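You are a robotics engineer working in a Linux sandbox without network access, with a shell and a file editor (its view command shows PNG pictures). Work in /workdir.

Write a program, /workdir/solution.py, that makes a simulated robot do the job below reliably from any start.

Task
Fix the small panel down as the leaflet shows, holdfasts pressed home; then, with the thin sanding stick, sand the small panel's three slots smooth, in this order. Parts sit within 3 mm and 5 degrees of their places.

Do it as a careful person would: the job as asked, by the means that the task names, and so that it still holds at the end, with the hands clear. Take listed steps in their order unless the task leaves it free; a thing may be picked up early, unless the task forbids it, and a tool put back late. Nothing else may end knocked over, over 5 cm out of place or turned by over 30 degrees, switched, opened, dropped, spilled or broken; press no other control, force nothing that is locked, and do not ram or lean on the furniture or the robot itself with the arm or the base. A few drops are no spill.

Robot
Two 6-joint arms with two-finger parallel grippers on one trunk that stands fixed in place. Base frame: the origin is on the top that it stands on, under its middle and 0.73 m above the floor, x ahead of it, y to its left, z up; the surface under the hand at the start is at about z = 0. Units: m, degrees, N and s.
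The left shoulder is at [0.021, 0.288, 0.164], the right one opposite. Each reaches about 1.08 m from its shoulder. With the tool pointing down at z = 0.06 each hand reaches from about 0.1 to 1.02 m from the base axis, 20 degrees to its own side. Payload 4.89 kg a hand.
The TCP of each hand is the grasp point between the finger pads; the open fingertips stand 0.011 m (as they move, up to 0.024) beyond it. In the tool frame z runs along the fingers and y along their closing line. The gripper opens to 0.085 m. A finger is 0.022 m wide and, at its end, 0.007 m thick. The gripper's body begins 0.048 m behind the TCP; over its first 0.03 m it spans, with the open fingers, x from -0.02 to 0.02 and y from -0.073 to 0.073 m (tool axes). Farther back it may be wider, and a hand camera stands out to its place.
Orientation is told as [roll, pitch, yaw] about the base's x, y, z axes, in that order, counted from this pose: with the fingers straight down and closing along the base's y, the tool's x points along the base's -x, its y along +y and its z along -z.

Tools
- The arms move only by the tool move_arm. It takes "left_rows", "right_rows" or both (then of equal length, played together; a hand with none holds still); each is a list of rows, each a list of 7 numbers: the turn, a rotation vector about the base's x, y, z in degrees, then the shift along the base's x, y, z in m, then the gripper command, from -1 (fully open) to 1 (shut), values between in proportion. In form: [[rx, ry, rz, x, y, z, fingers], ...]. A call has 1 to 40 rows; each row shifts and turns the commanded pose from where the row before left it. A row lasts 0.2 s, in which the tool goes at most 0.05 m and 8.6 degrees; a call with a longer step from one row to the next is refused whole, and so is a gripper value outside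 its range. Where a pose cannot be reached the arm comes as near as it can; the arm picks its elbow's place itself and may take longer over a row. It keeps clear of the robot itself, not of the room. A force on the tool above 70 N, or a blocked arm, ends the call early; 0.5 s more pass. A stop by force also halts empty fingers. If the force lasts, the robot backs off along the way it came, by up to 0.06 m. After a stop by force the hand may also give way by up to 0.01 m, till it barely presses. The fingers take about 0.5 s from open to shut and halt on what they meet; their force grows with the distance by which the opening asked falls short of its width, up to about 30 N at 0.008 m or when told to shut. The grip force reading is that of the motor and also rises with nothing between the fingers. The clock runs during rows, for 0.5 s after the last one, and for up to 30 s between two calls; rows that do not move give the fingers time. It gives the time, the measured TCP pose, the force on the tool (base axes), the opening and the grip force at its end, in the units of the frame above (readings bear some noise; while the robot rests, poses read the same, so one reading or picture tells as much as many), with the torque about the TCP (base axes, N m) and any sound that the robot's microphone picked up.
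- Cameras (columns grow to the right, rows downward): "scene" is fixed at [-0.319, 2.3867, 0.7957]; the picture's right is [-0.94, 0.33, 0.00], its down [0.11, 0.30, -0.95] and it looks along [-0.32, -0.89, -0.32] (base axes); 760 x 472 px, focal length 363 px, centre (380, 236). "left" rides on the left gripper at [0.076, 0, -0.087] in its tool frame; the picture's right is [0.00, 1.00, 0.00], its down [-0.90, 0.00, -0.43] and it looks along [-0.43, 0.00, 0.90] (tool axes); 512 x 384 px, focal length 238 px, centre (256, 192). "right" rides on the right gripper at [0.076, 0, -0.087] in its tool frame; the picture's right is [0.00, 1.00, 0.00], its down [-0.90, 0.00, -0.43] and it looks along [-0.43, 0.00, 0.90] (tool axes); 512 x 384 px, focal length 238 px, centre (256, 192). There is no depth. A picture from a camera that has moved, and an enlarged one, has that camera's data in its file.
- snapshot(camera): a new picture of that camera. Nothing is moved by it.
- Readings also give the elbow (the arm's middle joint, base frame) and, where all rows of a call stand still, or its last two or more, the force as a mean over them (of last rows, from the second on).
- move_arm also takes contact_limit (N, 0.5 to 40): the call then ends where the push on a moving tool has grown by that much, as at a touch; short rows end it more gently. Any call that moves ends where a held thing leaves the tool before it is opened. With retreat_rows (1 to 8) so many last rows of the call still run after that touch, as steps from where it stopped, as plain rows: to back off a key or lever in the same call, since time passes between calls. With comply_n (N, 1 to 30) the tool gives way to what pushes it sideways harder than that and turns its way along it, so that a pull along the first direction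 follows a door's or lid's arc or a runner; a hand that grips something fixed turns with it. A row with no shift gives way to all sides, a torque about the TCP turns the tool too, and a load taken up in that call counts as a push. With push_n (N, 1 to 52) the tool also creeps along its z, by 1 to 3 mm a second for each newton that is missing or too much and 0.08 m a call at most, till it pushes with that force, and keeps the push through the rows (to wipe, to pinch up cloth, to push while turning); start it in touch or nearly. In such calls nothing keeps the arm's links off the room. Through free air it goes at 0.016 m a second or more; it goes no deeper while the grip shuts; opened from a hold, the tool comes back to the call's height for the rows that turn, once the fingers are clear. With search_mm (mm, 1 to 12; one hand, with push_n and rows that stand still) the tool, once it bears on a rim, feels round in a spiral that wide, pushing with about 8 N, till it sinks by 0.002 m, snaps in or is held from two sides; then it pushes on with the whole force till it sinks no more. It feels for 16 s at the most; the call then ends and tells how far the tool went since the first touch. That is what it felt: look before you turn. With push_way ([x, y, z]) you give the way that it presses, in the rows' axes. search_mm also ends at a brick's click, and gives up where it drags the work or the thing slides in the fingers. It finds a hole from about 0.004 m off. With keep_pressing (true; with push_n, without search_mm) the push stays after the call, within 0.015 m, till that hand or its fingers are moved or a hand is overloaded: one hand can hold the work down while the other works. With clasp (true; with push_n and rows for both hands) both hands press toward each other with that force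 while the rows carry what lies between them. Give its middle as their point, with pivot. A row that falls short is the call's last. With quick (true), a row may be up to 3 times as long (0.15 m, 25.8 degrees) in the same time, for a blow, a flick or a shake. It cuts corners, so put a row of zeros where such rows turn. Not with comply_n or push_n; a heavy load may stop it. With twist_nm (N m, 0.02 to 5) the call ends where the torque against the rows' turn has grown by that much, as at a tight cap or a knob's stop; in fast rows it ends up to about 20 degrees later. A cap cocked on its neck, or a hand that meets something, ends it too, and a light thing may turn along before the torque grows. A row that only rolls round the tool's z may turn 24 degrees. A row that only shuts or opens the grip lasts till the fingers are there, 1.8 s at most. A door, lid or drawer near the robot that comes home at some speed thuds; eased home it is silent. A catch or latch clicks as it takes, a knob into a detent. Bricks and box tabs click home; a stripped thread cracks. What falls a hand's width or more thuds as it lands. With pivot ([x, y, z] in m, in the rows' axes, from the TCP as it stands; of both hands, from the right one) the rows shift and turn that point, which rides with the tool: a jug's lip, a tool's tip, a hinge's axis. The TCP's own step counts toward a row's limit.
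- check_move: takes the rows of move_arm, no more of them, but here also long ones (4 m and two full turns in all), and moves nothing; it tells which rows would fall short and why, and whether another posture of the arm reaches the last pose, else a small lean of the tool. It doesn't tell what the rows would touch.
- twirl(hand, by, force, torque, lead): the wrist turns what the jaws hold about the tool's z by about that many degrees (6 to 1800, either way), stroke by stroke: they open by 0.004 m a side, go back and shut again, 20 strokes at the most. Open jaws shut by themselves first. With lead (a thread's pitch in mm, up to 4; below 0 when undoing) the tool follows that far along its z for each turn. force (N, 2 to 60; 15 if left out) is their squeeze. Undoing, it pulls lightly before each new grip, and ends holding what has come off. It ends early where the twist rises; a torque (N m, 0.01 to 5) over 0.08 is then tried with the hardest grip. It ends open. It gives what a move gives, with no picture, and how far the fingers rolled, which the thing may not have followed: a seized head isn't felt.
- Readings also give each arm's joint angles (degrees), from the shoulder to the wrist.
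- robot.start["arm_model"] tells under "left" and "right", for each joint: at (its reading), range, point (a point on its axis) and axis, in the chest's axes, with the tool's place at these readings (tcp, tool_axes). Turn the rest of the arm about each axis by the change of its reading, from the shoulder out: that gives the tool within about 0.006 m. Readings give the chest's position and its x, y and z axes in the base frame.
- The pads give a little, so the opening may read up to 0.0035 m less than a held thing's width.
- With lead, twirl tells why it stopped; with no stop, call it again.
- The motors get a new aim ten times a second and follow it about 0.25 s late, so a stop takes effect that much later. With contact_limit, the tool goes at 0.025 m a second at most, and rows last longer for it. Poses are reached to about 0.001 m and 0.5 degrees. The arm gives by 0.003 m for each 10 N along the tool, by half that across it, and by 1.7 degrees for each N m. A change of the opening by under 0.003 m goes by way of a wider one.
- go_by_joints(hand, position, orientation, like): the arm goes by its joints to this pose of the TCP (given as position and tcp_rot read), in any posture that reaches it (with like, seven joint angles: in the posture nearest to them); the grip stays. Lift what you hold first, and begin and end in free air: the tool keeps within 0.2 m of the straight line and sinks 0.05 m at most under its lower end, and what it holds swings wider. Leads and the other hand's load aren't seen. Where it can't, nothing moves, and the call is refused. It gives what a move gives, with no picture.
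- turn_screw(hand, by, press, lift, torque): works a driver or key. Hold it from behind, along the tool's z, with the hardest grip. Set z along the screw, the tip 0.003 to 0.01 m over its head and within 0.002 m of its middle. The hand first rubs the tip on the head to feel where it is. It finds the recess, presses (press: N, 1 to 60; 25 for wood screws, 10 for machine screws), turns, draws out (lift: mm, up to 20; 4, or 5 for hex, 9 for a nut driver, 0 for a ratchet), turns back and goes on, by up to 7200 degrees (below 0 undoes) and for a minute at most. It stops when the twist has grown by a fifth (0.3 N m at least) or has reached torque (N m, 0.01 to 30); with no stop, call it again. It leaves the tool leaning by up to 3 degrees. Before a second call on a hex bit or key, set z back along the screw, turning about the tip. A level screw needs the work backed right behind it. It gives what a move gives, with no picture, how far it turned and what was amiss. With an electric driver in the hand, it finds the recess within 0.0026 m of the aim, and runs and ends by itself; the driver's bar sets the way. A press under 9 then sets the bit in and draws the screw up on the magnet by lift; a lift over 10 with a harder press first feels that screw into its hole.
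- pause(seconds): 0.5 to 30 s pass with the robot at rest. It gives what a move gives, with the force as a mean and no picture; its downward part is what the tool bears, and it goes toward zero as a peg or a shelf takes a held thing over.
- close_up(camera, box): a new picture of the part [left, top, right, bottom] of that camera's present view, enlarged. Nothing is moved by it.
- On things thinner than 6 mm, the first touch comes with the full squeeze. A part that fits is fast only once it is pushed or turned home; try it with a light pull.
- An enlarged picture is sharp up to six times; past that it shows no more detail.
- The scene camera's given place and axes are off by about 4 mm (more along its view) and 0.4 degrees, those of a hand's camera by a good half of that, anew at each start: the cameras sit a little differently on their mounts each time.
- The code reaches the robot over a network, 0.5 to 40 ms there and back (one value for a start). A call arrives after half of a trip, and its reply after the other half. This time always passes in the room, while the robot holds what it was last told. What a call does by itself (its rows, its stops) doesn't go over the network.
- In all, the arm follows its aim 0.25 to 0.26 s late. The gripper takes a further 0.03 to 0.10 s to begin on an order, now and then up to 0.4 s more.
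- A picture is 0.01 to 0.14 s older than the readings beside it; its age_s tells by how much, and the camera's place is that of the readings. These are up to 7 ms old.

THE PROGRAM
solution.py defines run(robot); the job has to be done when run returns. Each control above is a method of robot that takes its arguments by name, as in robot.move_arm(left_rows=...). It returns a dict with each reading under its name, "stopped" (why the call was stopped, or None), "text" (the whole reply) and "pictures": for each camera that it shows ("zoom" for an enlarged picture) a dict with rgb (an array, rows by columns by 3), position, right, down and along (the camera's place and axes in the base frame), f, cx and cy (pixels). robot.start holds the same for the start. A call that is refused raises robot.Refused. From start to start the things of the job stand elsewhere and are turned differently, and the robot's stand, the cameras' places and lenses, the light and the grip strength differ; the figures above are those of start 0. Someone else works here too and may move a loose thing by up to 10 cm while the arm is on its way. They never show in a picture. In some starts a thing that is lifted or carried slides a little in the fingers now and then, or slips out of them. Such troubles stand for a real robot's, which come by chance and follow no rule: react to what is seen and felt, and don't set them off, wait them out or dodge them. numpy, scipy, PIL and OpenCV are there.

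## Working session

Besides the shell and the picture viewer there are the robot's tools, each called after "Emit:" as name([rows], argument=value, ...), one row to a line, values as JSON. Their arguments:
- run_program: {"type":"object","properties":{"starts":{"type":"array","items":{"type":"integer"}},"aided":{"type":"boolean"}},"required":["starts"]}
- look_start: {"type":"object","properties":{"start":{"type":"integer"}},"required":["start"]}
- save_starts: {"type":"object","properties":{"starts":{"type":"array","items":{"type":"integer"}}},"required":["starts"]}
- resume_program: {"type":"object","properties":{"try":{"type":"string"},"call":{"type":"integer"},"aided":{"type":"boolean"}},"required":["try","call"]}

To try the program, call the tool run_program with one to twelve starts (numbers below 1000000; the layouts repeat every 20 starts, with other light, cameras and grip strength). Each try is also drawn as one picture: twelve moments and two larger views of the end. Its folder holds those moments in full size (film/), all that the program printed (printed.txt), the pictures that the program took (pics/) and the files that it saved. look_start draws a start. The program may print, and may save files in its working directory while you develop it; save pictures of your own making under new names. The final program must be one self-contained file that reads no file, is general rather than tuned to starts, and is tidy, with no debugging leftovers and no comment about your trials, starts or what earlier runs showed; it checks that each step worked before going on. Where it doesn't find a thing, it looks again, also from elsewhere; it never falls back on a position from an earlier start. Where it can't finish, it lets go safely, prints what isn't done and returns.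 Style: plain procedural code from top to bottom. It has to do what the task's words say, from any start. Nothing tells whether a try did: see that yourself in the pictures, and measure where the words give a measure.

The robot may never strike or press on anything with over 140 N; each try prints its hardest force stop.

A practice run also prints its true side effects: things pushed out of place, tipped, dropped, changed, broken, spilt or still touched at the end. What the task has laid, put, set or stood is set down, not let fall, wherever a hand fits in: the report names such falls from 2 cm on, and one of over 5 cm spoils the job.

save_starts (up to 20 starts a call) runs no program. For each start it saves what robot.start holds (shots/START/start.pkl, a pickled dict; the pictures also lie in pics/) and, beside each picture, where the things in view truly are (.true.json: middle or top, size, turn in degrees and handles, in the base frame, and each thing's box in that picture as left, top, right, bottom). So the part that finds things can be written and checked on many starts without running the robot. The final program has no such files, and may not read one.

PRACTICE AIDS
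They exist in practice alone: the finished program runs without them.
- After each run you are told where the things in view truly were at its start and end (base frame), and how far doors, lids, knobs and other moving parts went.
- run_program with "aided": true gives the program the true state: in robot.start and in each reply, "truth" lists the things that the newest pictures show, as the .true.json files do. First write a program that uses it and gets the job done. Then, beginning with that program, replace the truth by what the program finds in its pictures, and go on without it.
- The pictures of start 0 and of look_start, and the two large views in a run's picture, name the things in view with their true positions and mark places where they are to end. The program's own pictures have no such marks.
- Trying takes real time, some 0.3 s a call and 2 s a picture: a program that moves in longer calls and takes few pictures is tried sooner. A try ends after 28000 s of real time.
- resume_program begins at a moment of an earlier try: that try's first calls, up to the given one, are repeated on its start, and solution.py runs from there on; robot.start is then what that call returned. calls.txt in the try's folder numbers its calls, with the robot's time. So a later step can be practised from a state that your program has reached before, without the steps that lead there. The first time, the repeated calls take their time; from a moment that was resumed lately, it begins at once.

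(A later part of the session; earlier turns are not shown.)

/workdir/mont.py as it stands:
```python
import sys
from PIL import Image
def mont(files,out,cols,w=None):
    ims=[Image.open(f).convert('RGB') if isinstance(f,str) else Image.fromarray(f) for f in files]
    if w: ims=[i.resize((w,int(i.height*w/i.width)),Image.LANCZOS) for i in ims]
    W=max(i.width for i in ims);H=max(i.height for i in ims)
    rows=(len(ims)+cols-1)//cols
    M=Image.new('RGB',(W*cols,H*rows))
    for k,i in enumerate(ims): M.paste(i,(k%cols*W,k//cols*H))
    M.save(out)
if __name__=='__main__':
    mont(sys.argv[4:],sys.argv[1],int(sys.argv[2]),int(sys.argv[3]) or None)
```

View /workdir/v/a.png

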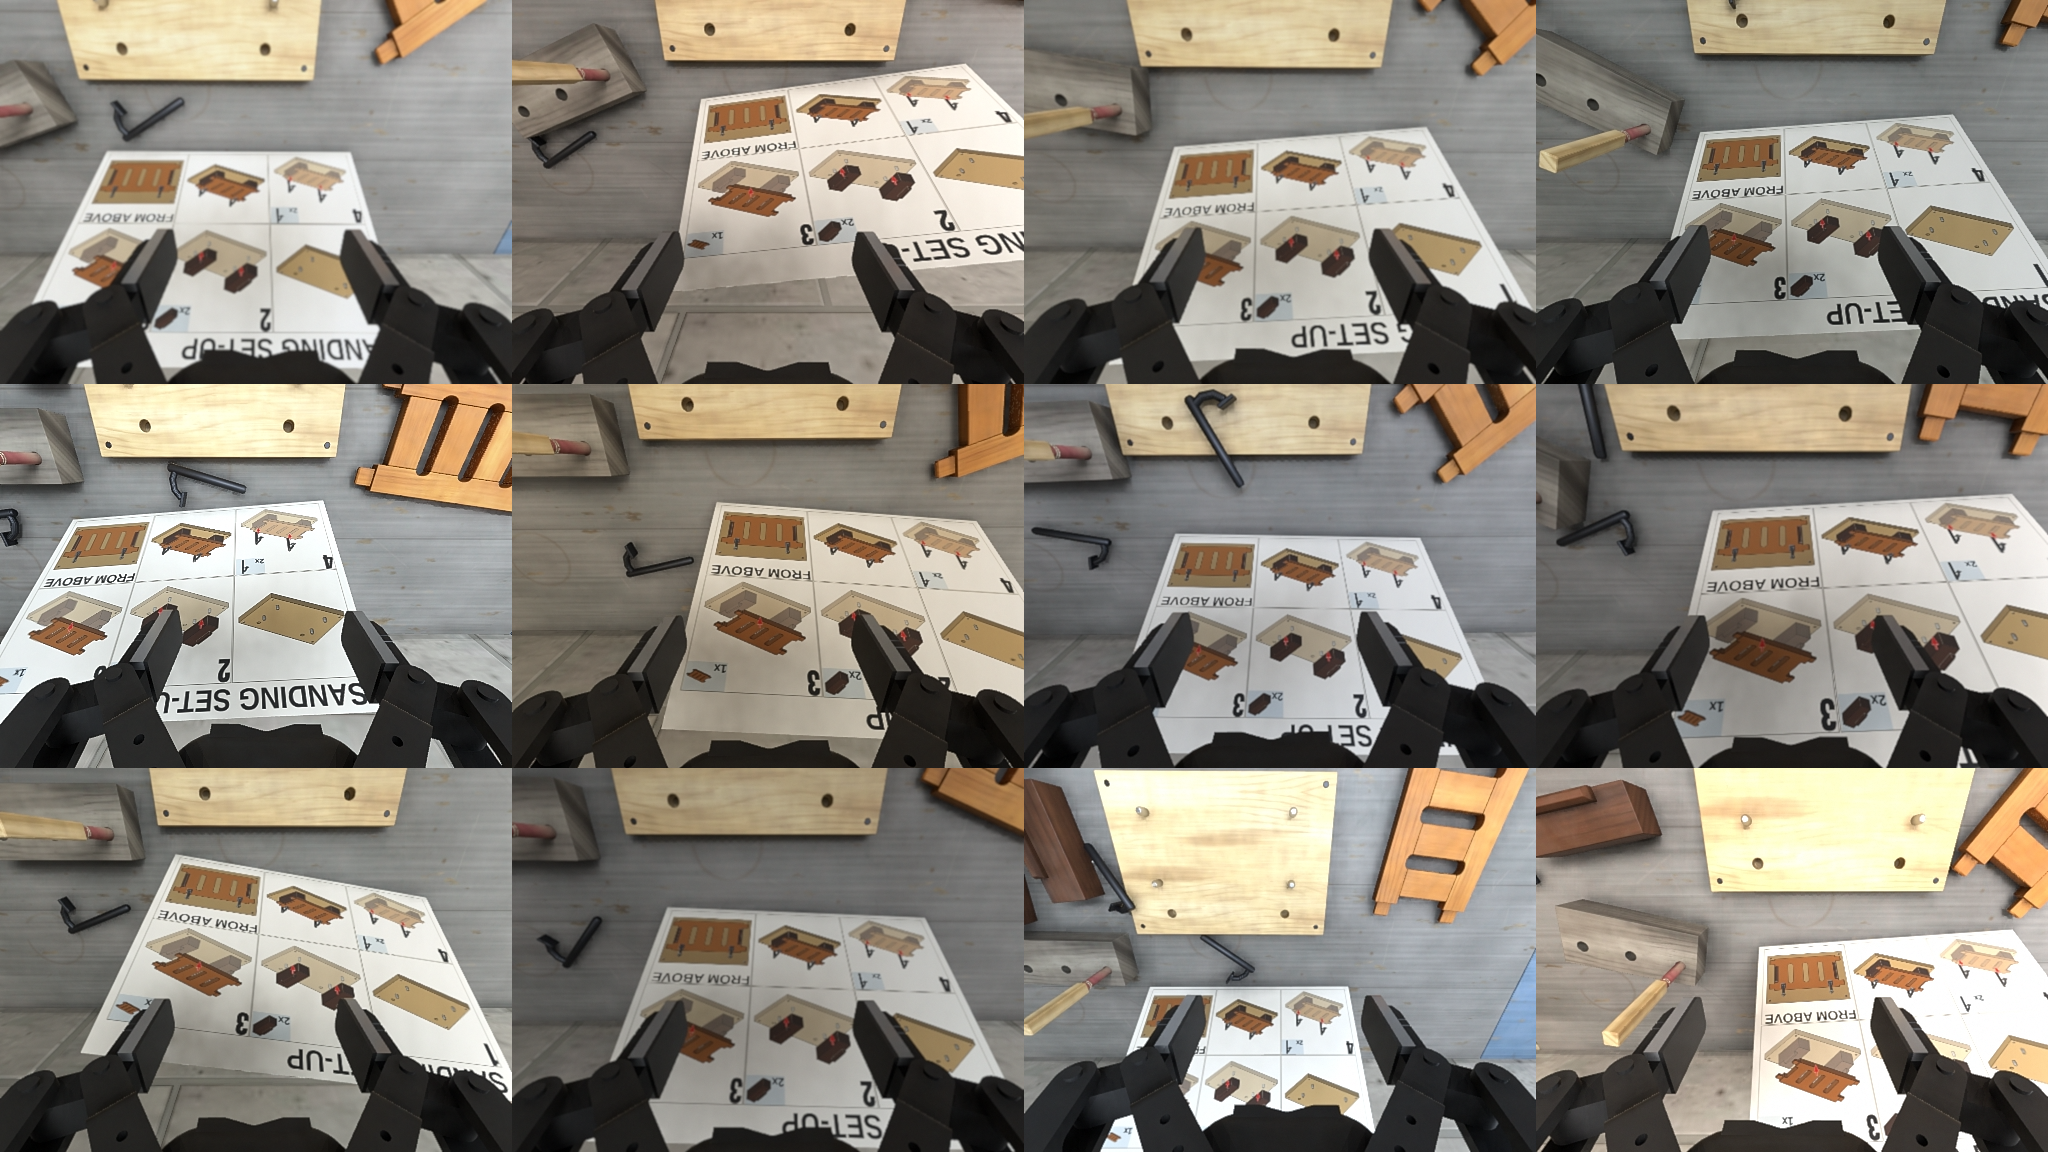

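View /workdir/v/b.png

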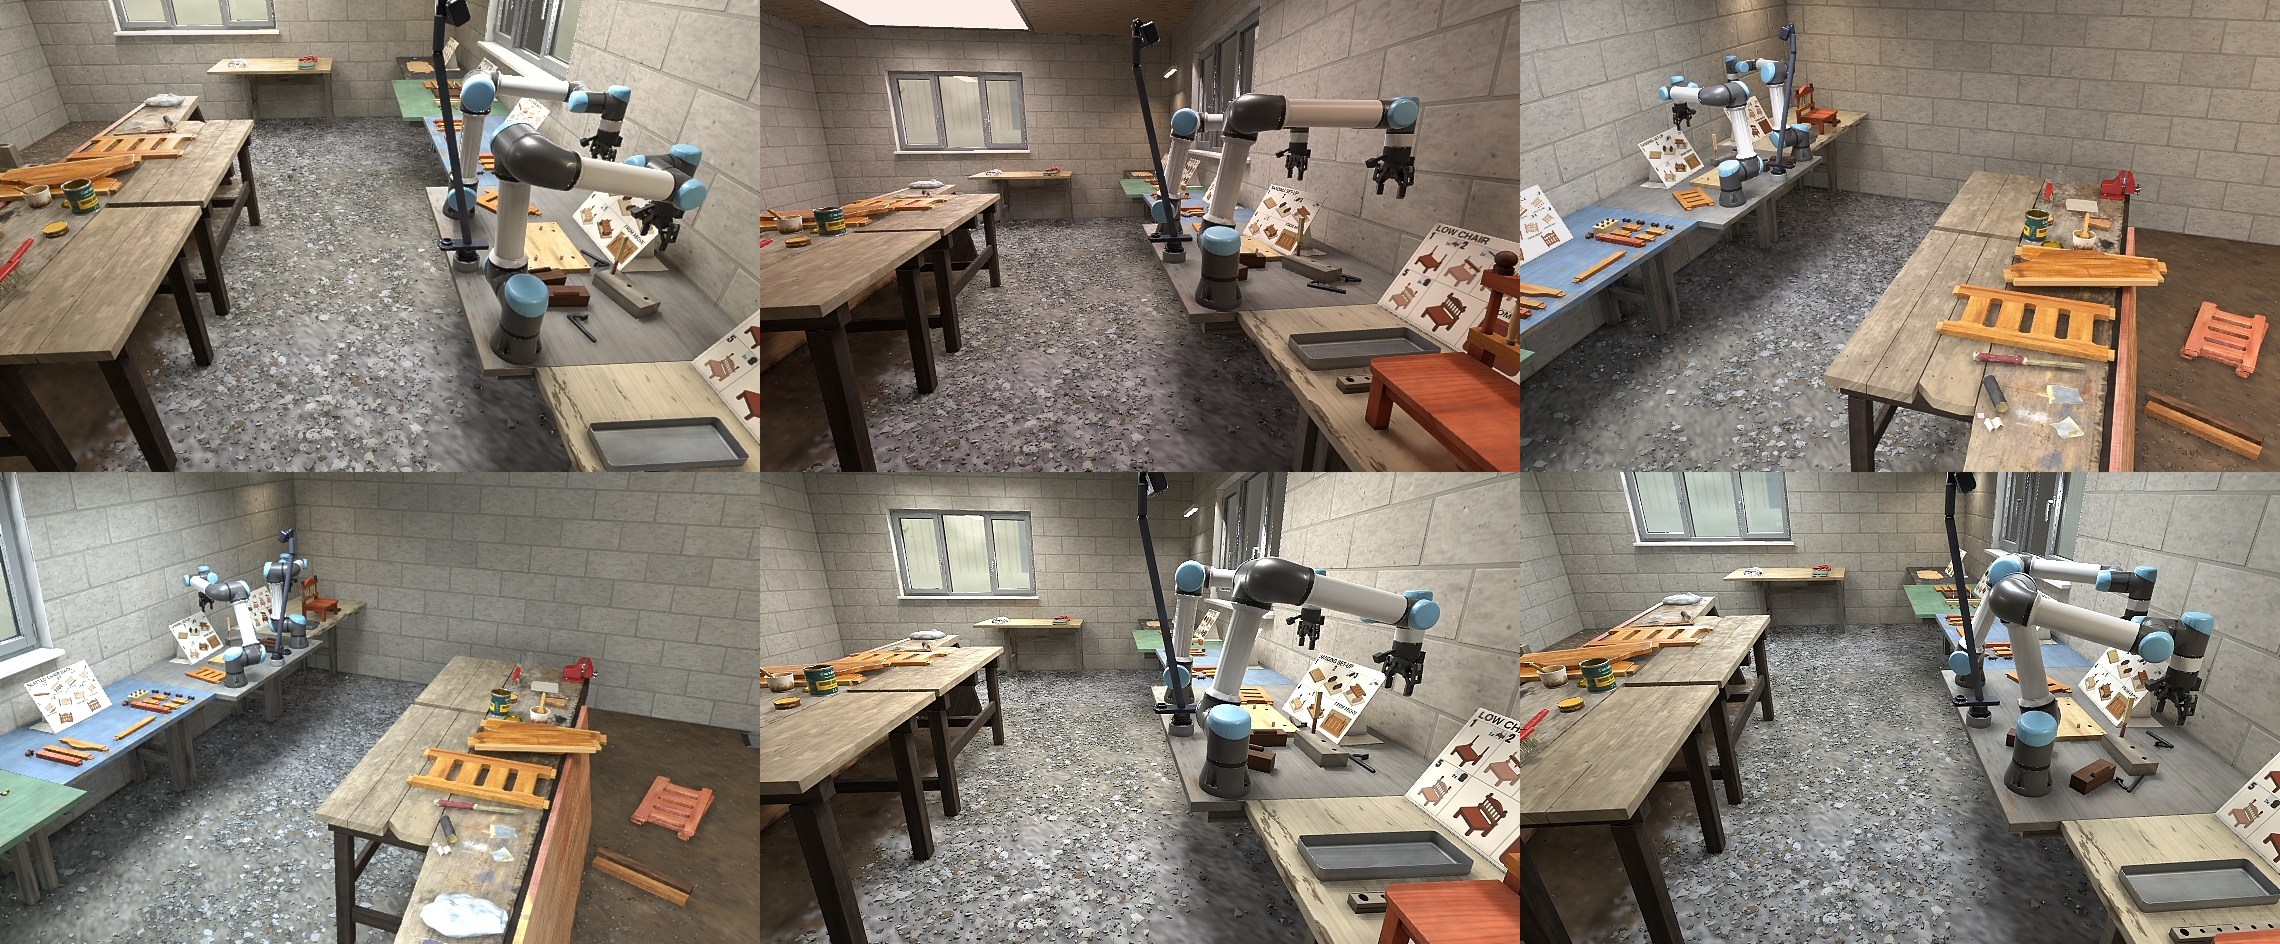

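```bash
cd /workdir; cat > base.py <<'E'
import numpy as np, pickle
from scipy.spatial.transform import Rotation as Rot
R0=np.diag([-1.,1,-1])
S={}
def rpy(r,p,y): return Rot.from_euler('xyz',[r,p,y],degrees=True).as_matrix()@R0
def note(r):
    S['last']=r
    return r
def pose(h):
    r=S['last']; return np.array(r[h+'_position']), rpy(*r[h+'_tcp_rot'])
def rows_to(p0,R0_,p1,R1,g,step=0.045,ang=8):
    rv=Rot.from_matrix(R1@R0_.T).as_rotvec(degrees=True); d=np.array(p1)-p0
    n=int(max(1,np.ceil(np.linalg.norm(d)/step),np.ceil(np.linalg.norm(rv)/ang)))
    return [list(rv/n)+list(d/n)+[g]]*n
def go(robot,h,p,R,g=-1,step=0.045,**k):
    p0,Ra=pose(h)
    rows=rows_to(p0,Ra,p,R,g,step)
    while rows:
        r=note(robot.move_arm(**{h+'_rows':rows[:40]},**k)); rows=rows[40:]
        if r['stopped']: print('STOP',r['stopped']); break
    return r
def snap(robot,h,name=None,box=None):
    r=robot.snapshot(camera=h) if box is None else robot.close_up(camera=h,box=box)
    p=r['pictures']['zoom' if box is not None else h]
    if name: pickle.dump((p,r.get('truth')),open(name+'.pkl','wb'))
    return p
E
cp base.py solution.py; cat >> solution.py <<'E'
def run(robot):
    note(robot.start)
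    p,R=pose('left')
    r=go(robot,'left',[p[0],p[1],0.36],R)
    print(r['text']); print(r.keys(), r['pictures'].keys())
    r=go(robot,'left',[0.33,0.24,0.30],rpy(0,-25,0))
    print(r['text'])
    snap(robot,'left','leaf')
    for b in ([100,60,260,180],[180,60,340,180],[260,60,420,180],[100,140,260,260],[180,140,340,260],[260,140,420,260]):
        snap(robot,'left',None,b)
    r=go(robot,'left',[0.33,0.14,0.30],rpy(0,20,0))
    snap(robot,'left','board')
    r=go(robot,'left',[0.30,0.40,0.30],rpy(0,20,0))
    snap(robot,'left','panel')
    r=go(robot,'right',[0.33,-0.2,0.30],rpy(0,20,0))
    print(r['text'])
    snap(robot,'right','blocks')
    print(r['truth'])
E
```

```text
(no output)
```

Emit:
run_program(starts=[0], aided=true)

```text
start 0: the program ran to its end; ended at 9 s after 15 calls; force stops 0; side effects: none; picture: runs/002_start0/film.png
truly, at the start (base frame, m): bearer block middle [0.234, -0.114, 0.032], turned -112.0 degrees; bearer block middle [0.297, -0.23, 0.032], turned -91.0 degrees; small panel middle [0.271, 0.441, 0.01], turned -68.0 degrees; holdfast middle [0.539, -0.067, 0.009], turned 161.0 degrees; holdfast middle [0.324, -0.32, 0.009], turned -99.0 degrees; thin sanding stick middle [0.482, -0.165, 0.108], turned -132.0 degrees; leaflet middle [0.576, 0.24, 0.133], turned -95.0 degrees; tool stand middle [0.515, -0.233, 0.025], turned -55.0 degrees; leaflet middle [0.644, -0.725, 0.133], turned -90.0 degrees
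truly, at the end (base frame, m): bearer block middle [0.234, -0.114, 0.032], turned -112.0 degrees; bearer block middle [0.297, -0.23, 0.032], turned -91.0 degrees; small panel middle [0.271, 0.441, 0.01], turned -68.0 degrees; holdfast middle [0.539, -0.067, 0.009], turned 161.0 degrees; holdfast middle [0.324, -0.32, 0.009], turned -99.0 degrees; thin sanding stick middle [0.482, -0.165, 0.108], turned -132.0 degrees; tool stand middle [0.515, -0.233, 0.025], turned -55.0 degrees; leaflet middle [0.576, 0.24, 0.133], turned -95.0 degrees
left_joint angles: [13.5, -40.9, 0.0, 132.1, 115.7, 95.4, 12.1]
left_elbow: [-0.2113, 0.4787, 0.4833]
right_position: [0.5323, -0.3807, 0.2565]
right_tcp_rot: [0.0, 0.0, 0.0]
right_contact_force: [-0.1, 0.1, 0.4]
right_wrist_torque: [0.01, -0.02, -0.03]
right_grip_width: 0.0851
right_finger_force: 0.1
right_joint angles: [-11.7, -3.6, 0.0, 106.8, 103.2, 90.0, -11.7]
right_elbow: [0.0366, -0.4083, 0.587]
left joints allow a turn about the tool's z of: [180.0, -160.0]
chest position: [-0.0001, 0.0001, 0.164]
chest axes: [[1.0, 0.0001, 0.0], [-0.0001, 1.0, 0.0], [0.0, 0.0, 1.0]]
clock: 8.9
left_position: [0.2999, 0.3993, 0.3001]
left_tcp_rot: [0.0, 20.1, 0.2]
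left_contact_force: [-0.2, 0.3, -0.4]
left_wrist_torque: [-0.04, -0.04, 0.0]
left_grip_width: 0.085
left_finger_force: 0.0
left_joint angles: [-20.8, -26.8, 0.0, 114.4, 68.7, 97.0, -19.5]
left_elbow: [-0.1163, 0.3476, 0.5452]
right_position: [0.3299, -0.2005, 0.2994]
right_tcp_rot: [-0.3, 20.0, 0.1]
right_contact_force: [0.2, 0.7, 0.3]
right_wrist_torque: [0.01, 0.02, -0.06]
right_grip_width: 0.0851
right_finger_force: 0.0
right_joint angles: [13.3, -12.5, 0.0, 105.2, 73.2, 85.8, 12.4]
right_elbow: [-0.0319, -0.4327, 0.5771]
right joints allow a turn about the tool's z of: [160.0, -180.0]
chest position: [-0.0001, 0.0001, 0.164]
chest axes: [[1.0, 0.0, 0.0], [0.0, 1.0, 0.0], [0.0, 0.0, 1.0]]
[{'name': 'bearer block', 'centre': [0.234, -0.114, 0.032], 'size': [0.056, 0.16, 0.064], 'yaw': -112.0, 'tilt': 0, 'foot_top_z': [0.0, 0.064]}, {'name': 'bearer block', 'centre': [0.297, -0.23, 0.032], 'size': [0.056, 0.16, 0.064], 'yaw': -91.0, 'tilt': 0, 'foot_top_z': [0.0, 0.064]}, {'name': 'small panel', 'centre': [0.271, 0.441, 0.01], 'size': [0.318, 0.161, 0.02], 'yaw': -68.0, 'tilt': 0, 'foot_top_z': [0.0, 0.02]}, {'name': 'holdfast', 'centre': [0.539, -0.067, 0.009], 'size': [0.02, 0.06, 0.123], 'yaw': 161.0, 'tilt': 90, 'foot_top_z': [-0.004, 0.022]}, {'name': 'holdfast', 'centre': [0.324, -0.32, 0.009], 'size': [0.02, 0.06, 0.123], 'yaw': -99.0, 'tilt': 90, 'foot_top_z': [-0.004, 0.022]}, {'name': 'thin sanding stick', 'centre': [0.482, -0.165, 0.108], 'size': [0.2, 0.018, 0.015], 'yaw': -132.0, 'tilt': 90, 'foot_top_z': [0.008, 0.208]}, {'name': 'tool stand', 'centre': [0.515, -0.233, 0.025], 'size': [0.2, 0.09, 0.05], 'yaw': -55.0, 'tilt': 0, 'foot_top_z': [0.0, 0.05]}, {'name': 'leaflet', 'centre': [0.576, 0.24, 0.133], 'size': [0.42, 0.193, 0.265], 'yaw': -95.0, 'tilt':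 0, 'foot_top_z': [0.0, 0.265]}]
```

```bash
cd /workdir; ls -R runs/002_start0 | head -80; cat runs/002_start0/calls.txt; head -30 runs/002_start0/printed.txt
```

```text
runs/002_start0:
blocks.pkl
board.pkl
calls.txt
film
film.png
leaf.pkl
panel.pkl
pics
printed.txt
solution.py

runs/002_start0/film:
00_0s.png
01_0s.png
02_0s.png
03_5s.png
04_5s.png
05_5s.png
06_5s.png
07_5s.png
08_5s.png
09_9s.png
10_9s.png
11_9s.png

runs/002_start0/pics:
000_left.json
000_left.png
000_right.json
000_right.png
000_scene.json
000_scene.png
003_left.json
003_left.png
004_zoom.json
004_zoom.png
005_zoom.json
005_zoom.png
006_zoom.json
006_zoom.png
007_zoom.json
007_zoom.png
008_zoom.json
008_zoom.png
009_zoom.json
009_zoom.png
012_left.json
012_left.png
014_left.json
014_left.png
016_right.json
016_right.png
1 1.2 s move_arm
2 2.9 s move_arm
3 3.0 s snapshot
4 3.0 s close_up
5 3.1 s close_up
6 3.1 s close_up
7 3.2 s close_up
8 3.2 s close_up
9 3.3 s close_up
10 5.1 s move_arm
11 5.1 s snapshot
12 6.9 s move_arm
13 6.9 s snapshot
14 8.9 s move_arm
15 8.9 s snapshot
clock: 1.2
left_position: [0.5431, 0.1391, 0.3599]
left_tcp_rot: [0.0, -0.1, 0.0]
left_contact_force: [-0.3, -1.0, -0.4]
left_wrist_torque: [0.03, 0.04, 0.03]
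left_grip_width: 0.085
left_finger_force: 0.1
left_joint angles: [16.3, 6.8, 0.0, 80.8, 87.7, 90.0, 16.3]
left_elbow: [0.1054, 0.4025, 0.586]
right_position: [0.5322, -0.3806, 0.2565]
right_tcp_rot: [0.0, 0.0, 0.0]
right_contact_force: [0.4, 0.1, -0.1]
right_wrist_torque: [-0.01, -0.03, 0.01]
right_grip_width: 0.0851
right_finger_force: 0.0
right_joint angles: [-11.6, -3.7, 0.0, 106.8, 103.2, 90.0, -11.7]
right_elbow: [0.0366, -0.4083, 0.587]
left joints allow a turn about the tool's z of: [190.0, -150.0]
chest position: [-0.0001, 0.0001, 0.164]
chest axes: [[1.0, 0.0, 0.0], [0.0, 1.0, 0.0], [0.0, 0.0, 1.0]]
dict_keys(['stopped', 'text', 'clock', 'left_position', 'left_tcp_rot', 'left_contact_force', 'left_wrist_torque', 'left_grip_width', 'left_finger_force', 'left_joint angles', 'left_elbow', 'right_position', 'right_tcp_rot', 'right_contact_force', 'right_wrist_torque', 'right_grip_width', 'right_finger_force', 'right_joint angles', 'right_elbow', "left joints allow a turn about the tool's z of", 'chest position', 'chest axes', 'truth', 'pictures']) dict_keys([])
clock: 2.9
left_position: [0.3301, 0.2405, 0.2997]
left_tcp_rot: [-0.3, -25.1, -0.2]
left_contact_force: [-0.5, -0.5, 0.9]
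left_wrist_torque: [0.0, -0.02, 0.01]
left_grip_width: 0.085
left_finger_force: 0.1
left_joint angles: [13.5, -40.9, 0.0, 132.1, 115.7, 95.4, 12.1]
left_elbow: [-0.2113, 0.4787, 0.4833]
```

View /workdir/runs/002_start0/film.png

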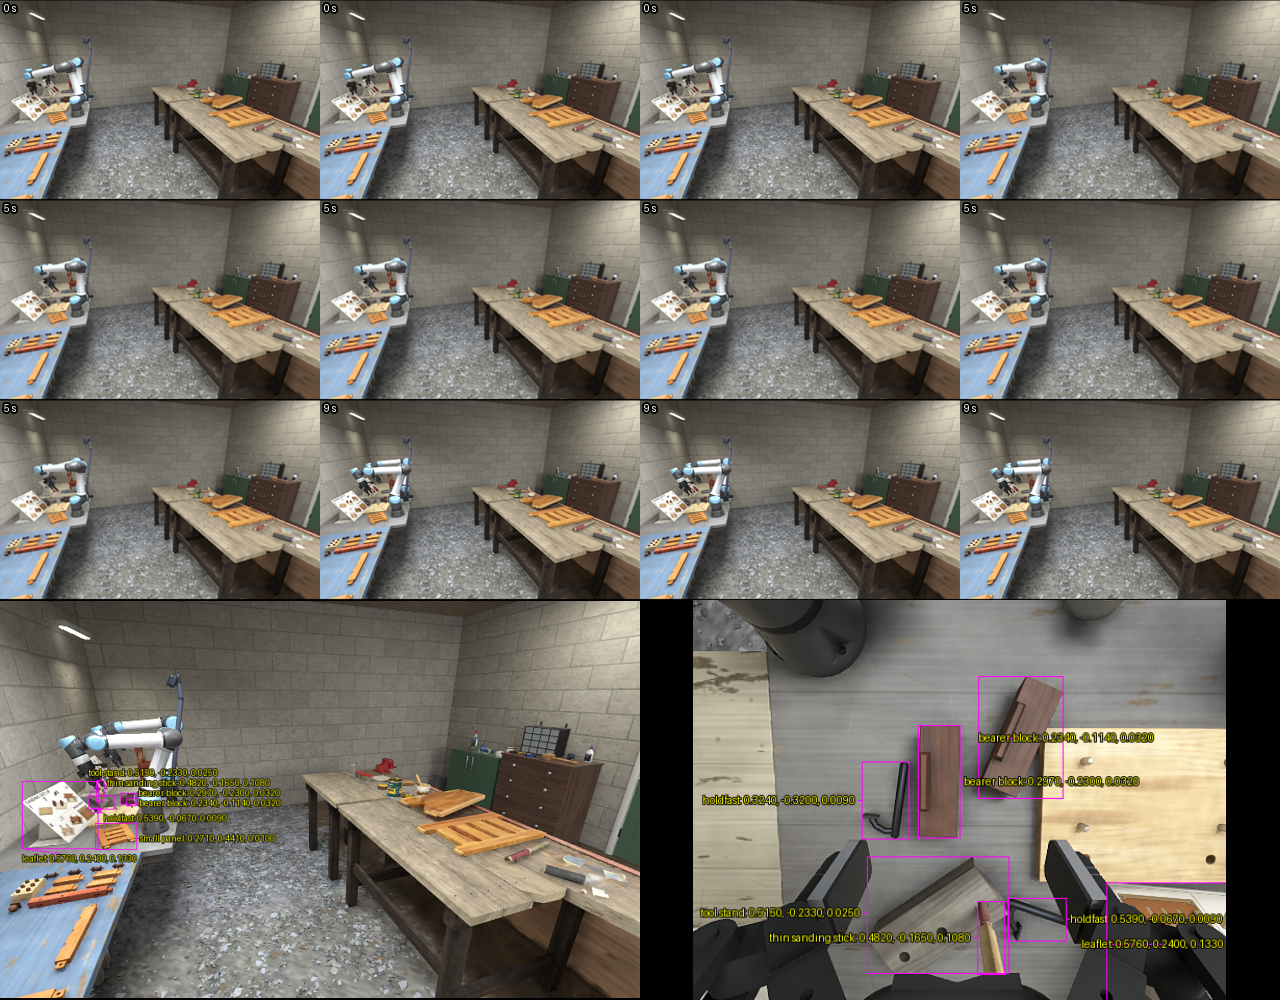

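```bash
cd /workdir; P=runs/002_start0/pics; python3 - <<'E'
from PIL import Image
from mont import mont
import numpy as np
P='runs/002_start0/pics/'
ims=[np.array(Image.open(P+f).convert('RGB').rotate(180)) for f in ['009_zoom.png','008_zoom.png','007_zoom.png','006_zoom.png','005_zoom.png','004_zoom.png']]
print(ims[0].shape)
mont(ims,'v/a.png',3)
mont([P+f for f in ['003_left.png','012_left.png','014_left.png','016_right.png']],'v/b.png',2,900)
E
```

```text
(384, 512, 3)
```

View /workdir/v/a.png

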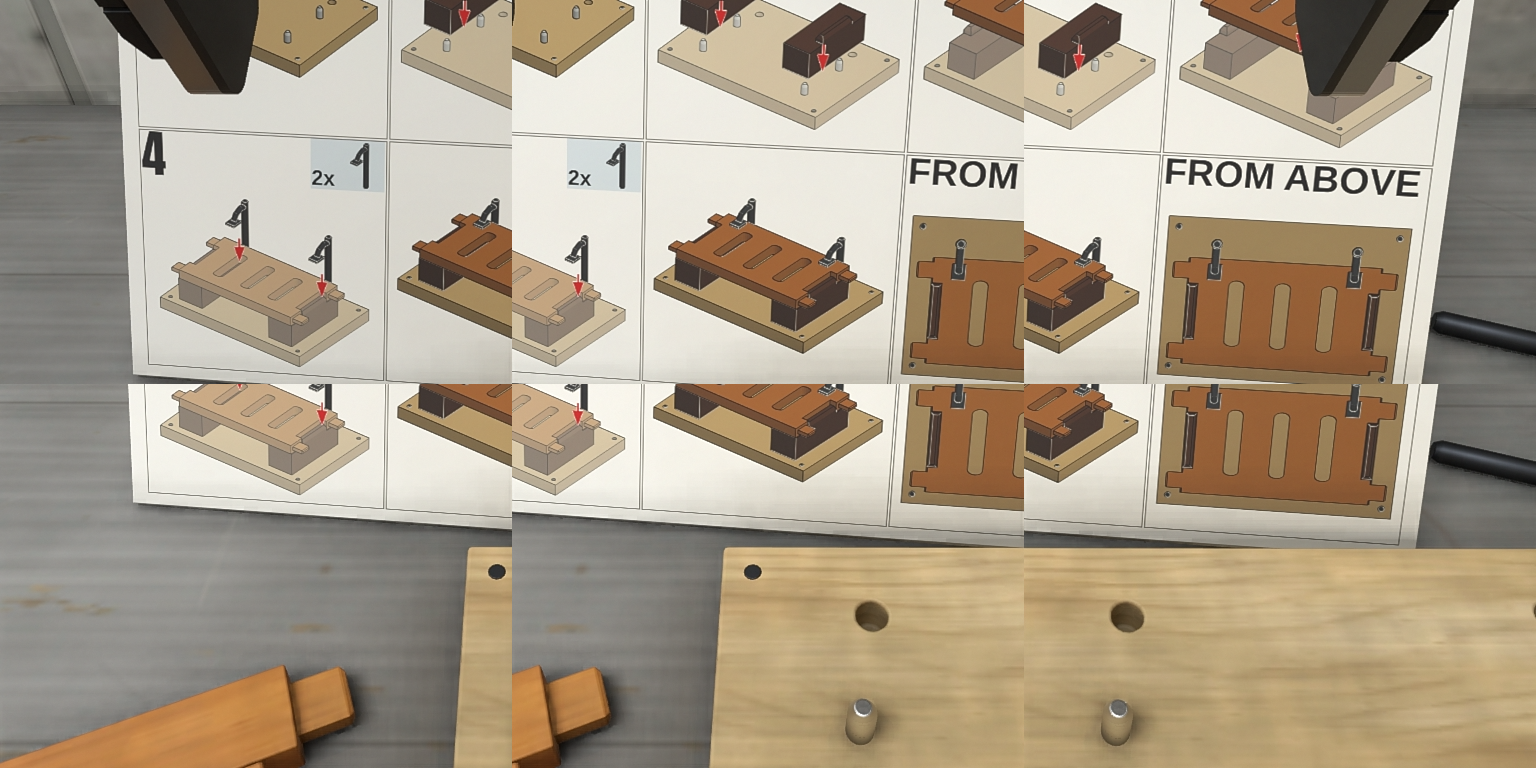

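View /workdir/v/b.png

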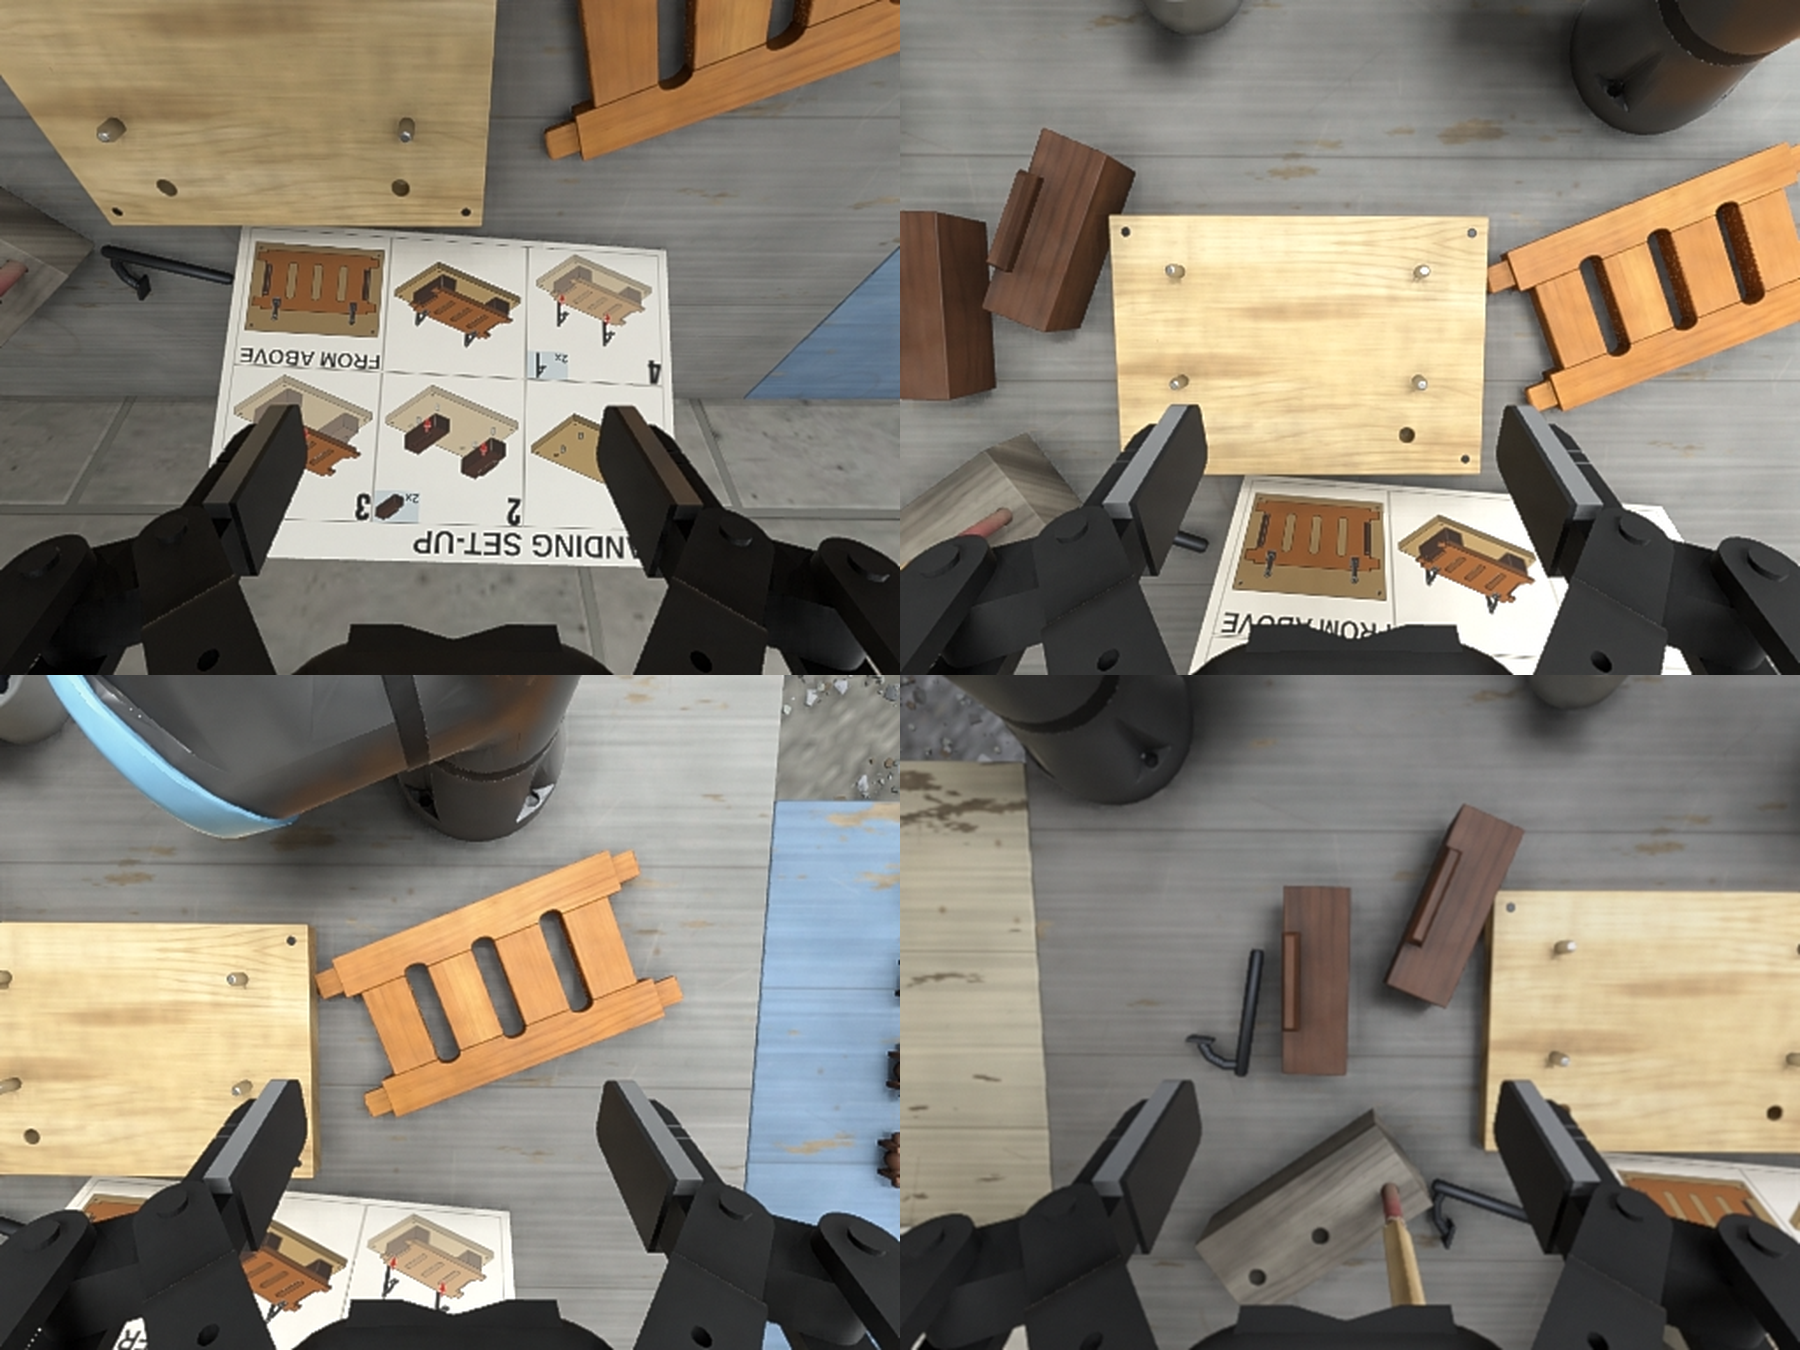

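```bash
cd /workdir; cat >> base.py <<'E'
def proj(c,P):
    d=np.asarray(P,float)-c['position']
    z=d@c['along']
    return np.stack([c['cx']+c['f']*(d@c['right'])/z,c['cy']+c['f']*(d@c['down'])/z],-1)
def zoom_at(robot,h,c,P,half,name=None):
    u,v=proj(c,P); w=half*c['f']/((np.asarray(P)-c['position'])@c['along']); w=max(w,43)
    u=np.clip(u,w,512-w); v=np.clip(v,w*.75,384-w*.75)
    return snap(robot,h,name,[int(u-w),int(v-w*.75),int(u+w),int(v+w*.75)])
CAM=np.array([0.076,0,-0.087]); ALONG=np.array([-0.431,0,0.9024])
def look_pose(P,dist,pitch,yaw,off=12):
    R=rpy(0,pitch,yaw)
    a=np.radians(25.5-off); ray=np.array([-np.sin(a),0,np.cos(a)])
    return np.array(P)-R@(CAM+dist*ray),R
E
cp base.py solution.py; cat >> solution.py <<'E'
def run(robot):
    note(robot.start)
    p,R=pose('left')
    r=go(robot,'left',[p[0],p[1],0.36],R)
    r=go(robot,'left',[0.40,0.24,0.33],rpy(0,-35,-5))
    c=snap(robot,'left','leaf')
    ex=np.array([np.sin(np.radians(5)),np.cos(np.radians(5)),0]); ey=np.array([ex[1],-ex[0],0])
    for k,(s,t) in enumerate([(0.13,0.62),(0,0.62),(-0.13,0.62),(0.13,0.2),(0,0.2),(-0.13,0.2)]):
        P=np.array([0.576,0.24,0])+s*ex+ey*(t-0.5)*0.18+[0,0,t*0.265]
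        zoom_at(robot,'left',c,P,0.08,'cell%d'%k)
    for i,(P,yaw) in enumerate([([0.271,0.441,0.02],22),([0.31,0.105,0.025],0)]):
        p,R=look_pose(P,0.3,15,yaw); r=go(robot,'left',p,R)
        c=snap(robot,'left','top%d'%i)
        Rz=Rot.from_euler('z',yaw,degrees=True).as_matrix()
        for k,(a,b) in enumerate([(a,b) for a in (-0.05,0.05) for b in (-0.11,0,0.11)]):
            zoom_at(robot,'left',c,np.array(P)+Rz@[a*(1+.4*i),b,0],0.08,'top%d_%d'%(i,k))
    p,R=look_pose([0.271,0.441,0.02],0.25,-25,-68); r=go(robot,'left',p+[0,0,0.1],R); r=go(robot,'left',p,R)
    c=snap(robot,'left','pside')
    zoom_at(robot,'left',c,[0.271,0.441,0.02],0.08,'pside1')
    zoom_at(robot,'left',c,[0.271-0.37*0.12,0.441+0.92*0.12,0.02],0.1,'pside2')
    go(robot,'left',p+[0,0,0.15],R)
    p,R=pose('right'); go(robot,'right',[p[0],p[1],0.33],R)
    p,R=look_pose([0.31,-0.28,0.02],0.28,15,0); go(robot,'right',p+[0,0,0.12],R); go(robot,'right',p,R)
    c=snap(robot,'right','hb')
    zoom_at(robot,'right',c,[0.324,-0.32,0.009],0.095,'hb1')
    zoom_at(robot,'right',c,[0.36,-0.33,0.009],0.03,'hb2')
    zoom_at(robot,'right',c,[0.297,-0.23,0.05],0.12,'hb3')
    p,R=look_pose([0.30,-0.28,0.02],0.26,-30,60); go(robot,'right',p+[0,0,0.1],R); go(robot,'right',p,R)
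    c=snap(robot,'right','hs')
    zoom_at(robot,'right',c,[0.324,-0.32,0.009],0.08,'hs1')
    zoom_at(robot,'right',c,[0.36,-0.33,0.009],0.03,'hs2')
    zoom_at(robot,'right',c,[0.297,-0.23,0.04],0.1,'hs3')
    go(robot,'right',p+[0,0,0.1],R)
    p,R=look_pose([0.482,-0.165,0.12],0.27,-40,30); go(robot,'right',p,R)
    c=snap(robot,'right','st')
    zoom_at(robot,'right',c,[0.482,-0.165,0.07],0.06,'st1')
    zoom_at(robot,'right',c,[0.482,-0.165,0.17],0.06,'st2')
    zoom_at(robot,'right',c,[0.515,-0.233,0.05],0.12,'st3')
E
```

```text
(no output)
```

Emit:
run_program(starts=[0], aided=true)

```text
start 0: the program ran to its end; ended at 23 s after 50 calls; force stops 0; side effects: none; picture: runs/003_start0/film.png
truly, at the start (base frame, m): bearer block middle [0.234, -0.114, 0.032], turned -112.0 degrees; bearer block middle [0.297, -0.23, 0.032], turned -91.0 degrees; small panel middle [0.271, 0.441, 0.01], turned -68.0 degrees; holdfast middle [0.539, -0.067, 0.009], turned 161.0 degrees; holdfast middle [0.324, -0.32, 0.009], turned -99.0 degrees; thin sanding stick middle [0.482, -0.165, 0.108], turned -132.0 degrees; leaflet middle [0.576, 0.24, 0.133], turned -95.0 degrees; tool stand middle [0.515, -0.233, 0.025], turned -55.0 degrees; leaflet middle [0.644, -0.725, 0.133], turned -90.0 degrees
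truly, at the end (base frame, m): bearer block middle [0.297, -0.23, 0.032], turned -91.0 degrees; small panel middle [0.271, 0.441, 0.01], turned -68.0 degrees; holdfast middle [0.539, -0.067, 0.009], turned 161.0 degrees; thin sanding stick middle [0.482, -0.165, 0.108], turned -132.0 degrees; tool stand middle [0.515, -0.233, 0.025], turned -55.0 degrees
```

```bash
cd /workdir; cat > pm.py <<'E'
import sys,pickle,numpy as np
from mont import mont
def L(run,n):
    x=pickle.load(open(f'{run}/{n}.pkl','rb'))
    return x[0] if isinstance(x,tuple) else x
if __name__=='__main__':
    run,out,cols,w,flip=sys.argv[1:6]
    ims=[L(run,n)['rgb'] for n in sys.argv[6:]]
    if flip=='1': ims=[np.ascontiguousarray(i[::-1,::-1]) for i in ims]
    mont(ims,out,int(cols),int(w) or None)
E
R=runs/003_start0; python3 pm.py $R v/a.png 3 680 1 cell0 cell1 cell2 cell3 cell4 cell5; python3 pm.py $R v/b.png 3 680 0 top0_0 top0_1 top0_2 top0_3 top0_4 top0_5 pside pside1 pside2;  python3 pm.py $R v/c.png 4 512 0 hb hb1 hb2 hb3 hs hs1 hs2 hs3 st st1 st2 st3
```

```text
(no output)
```

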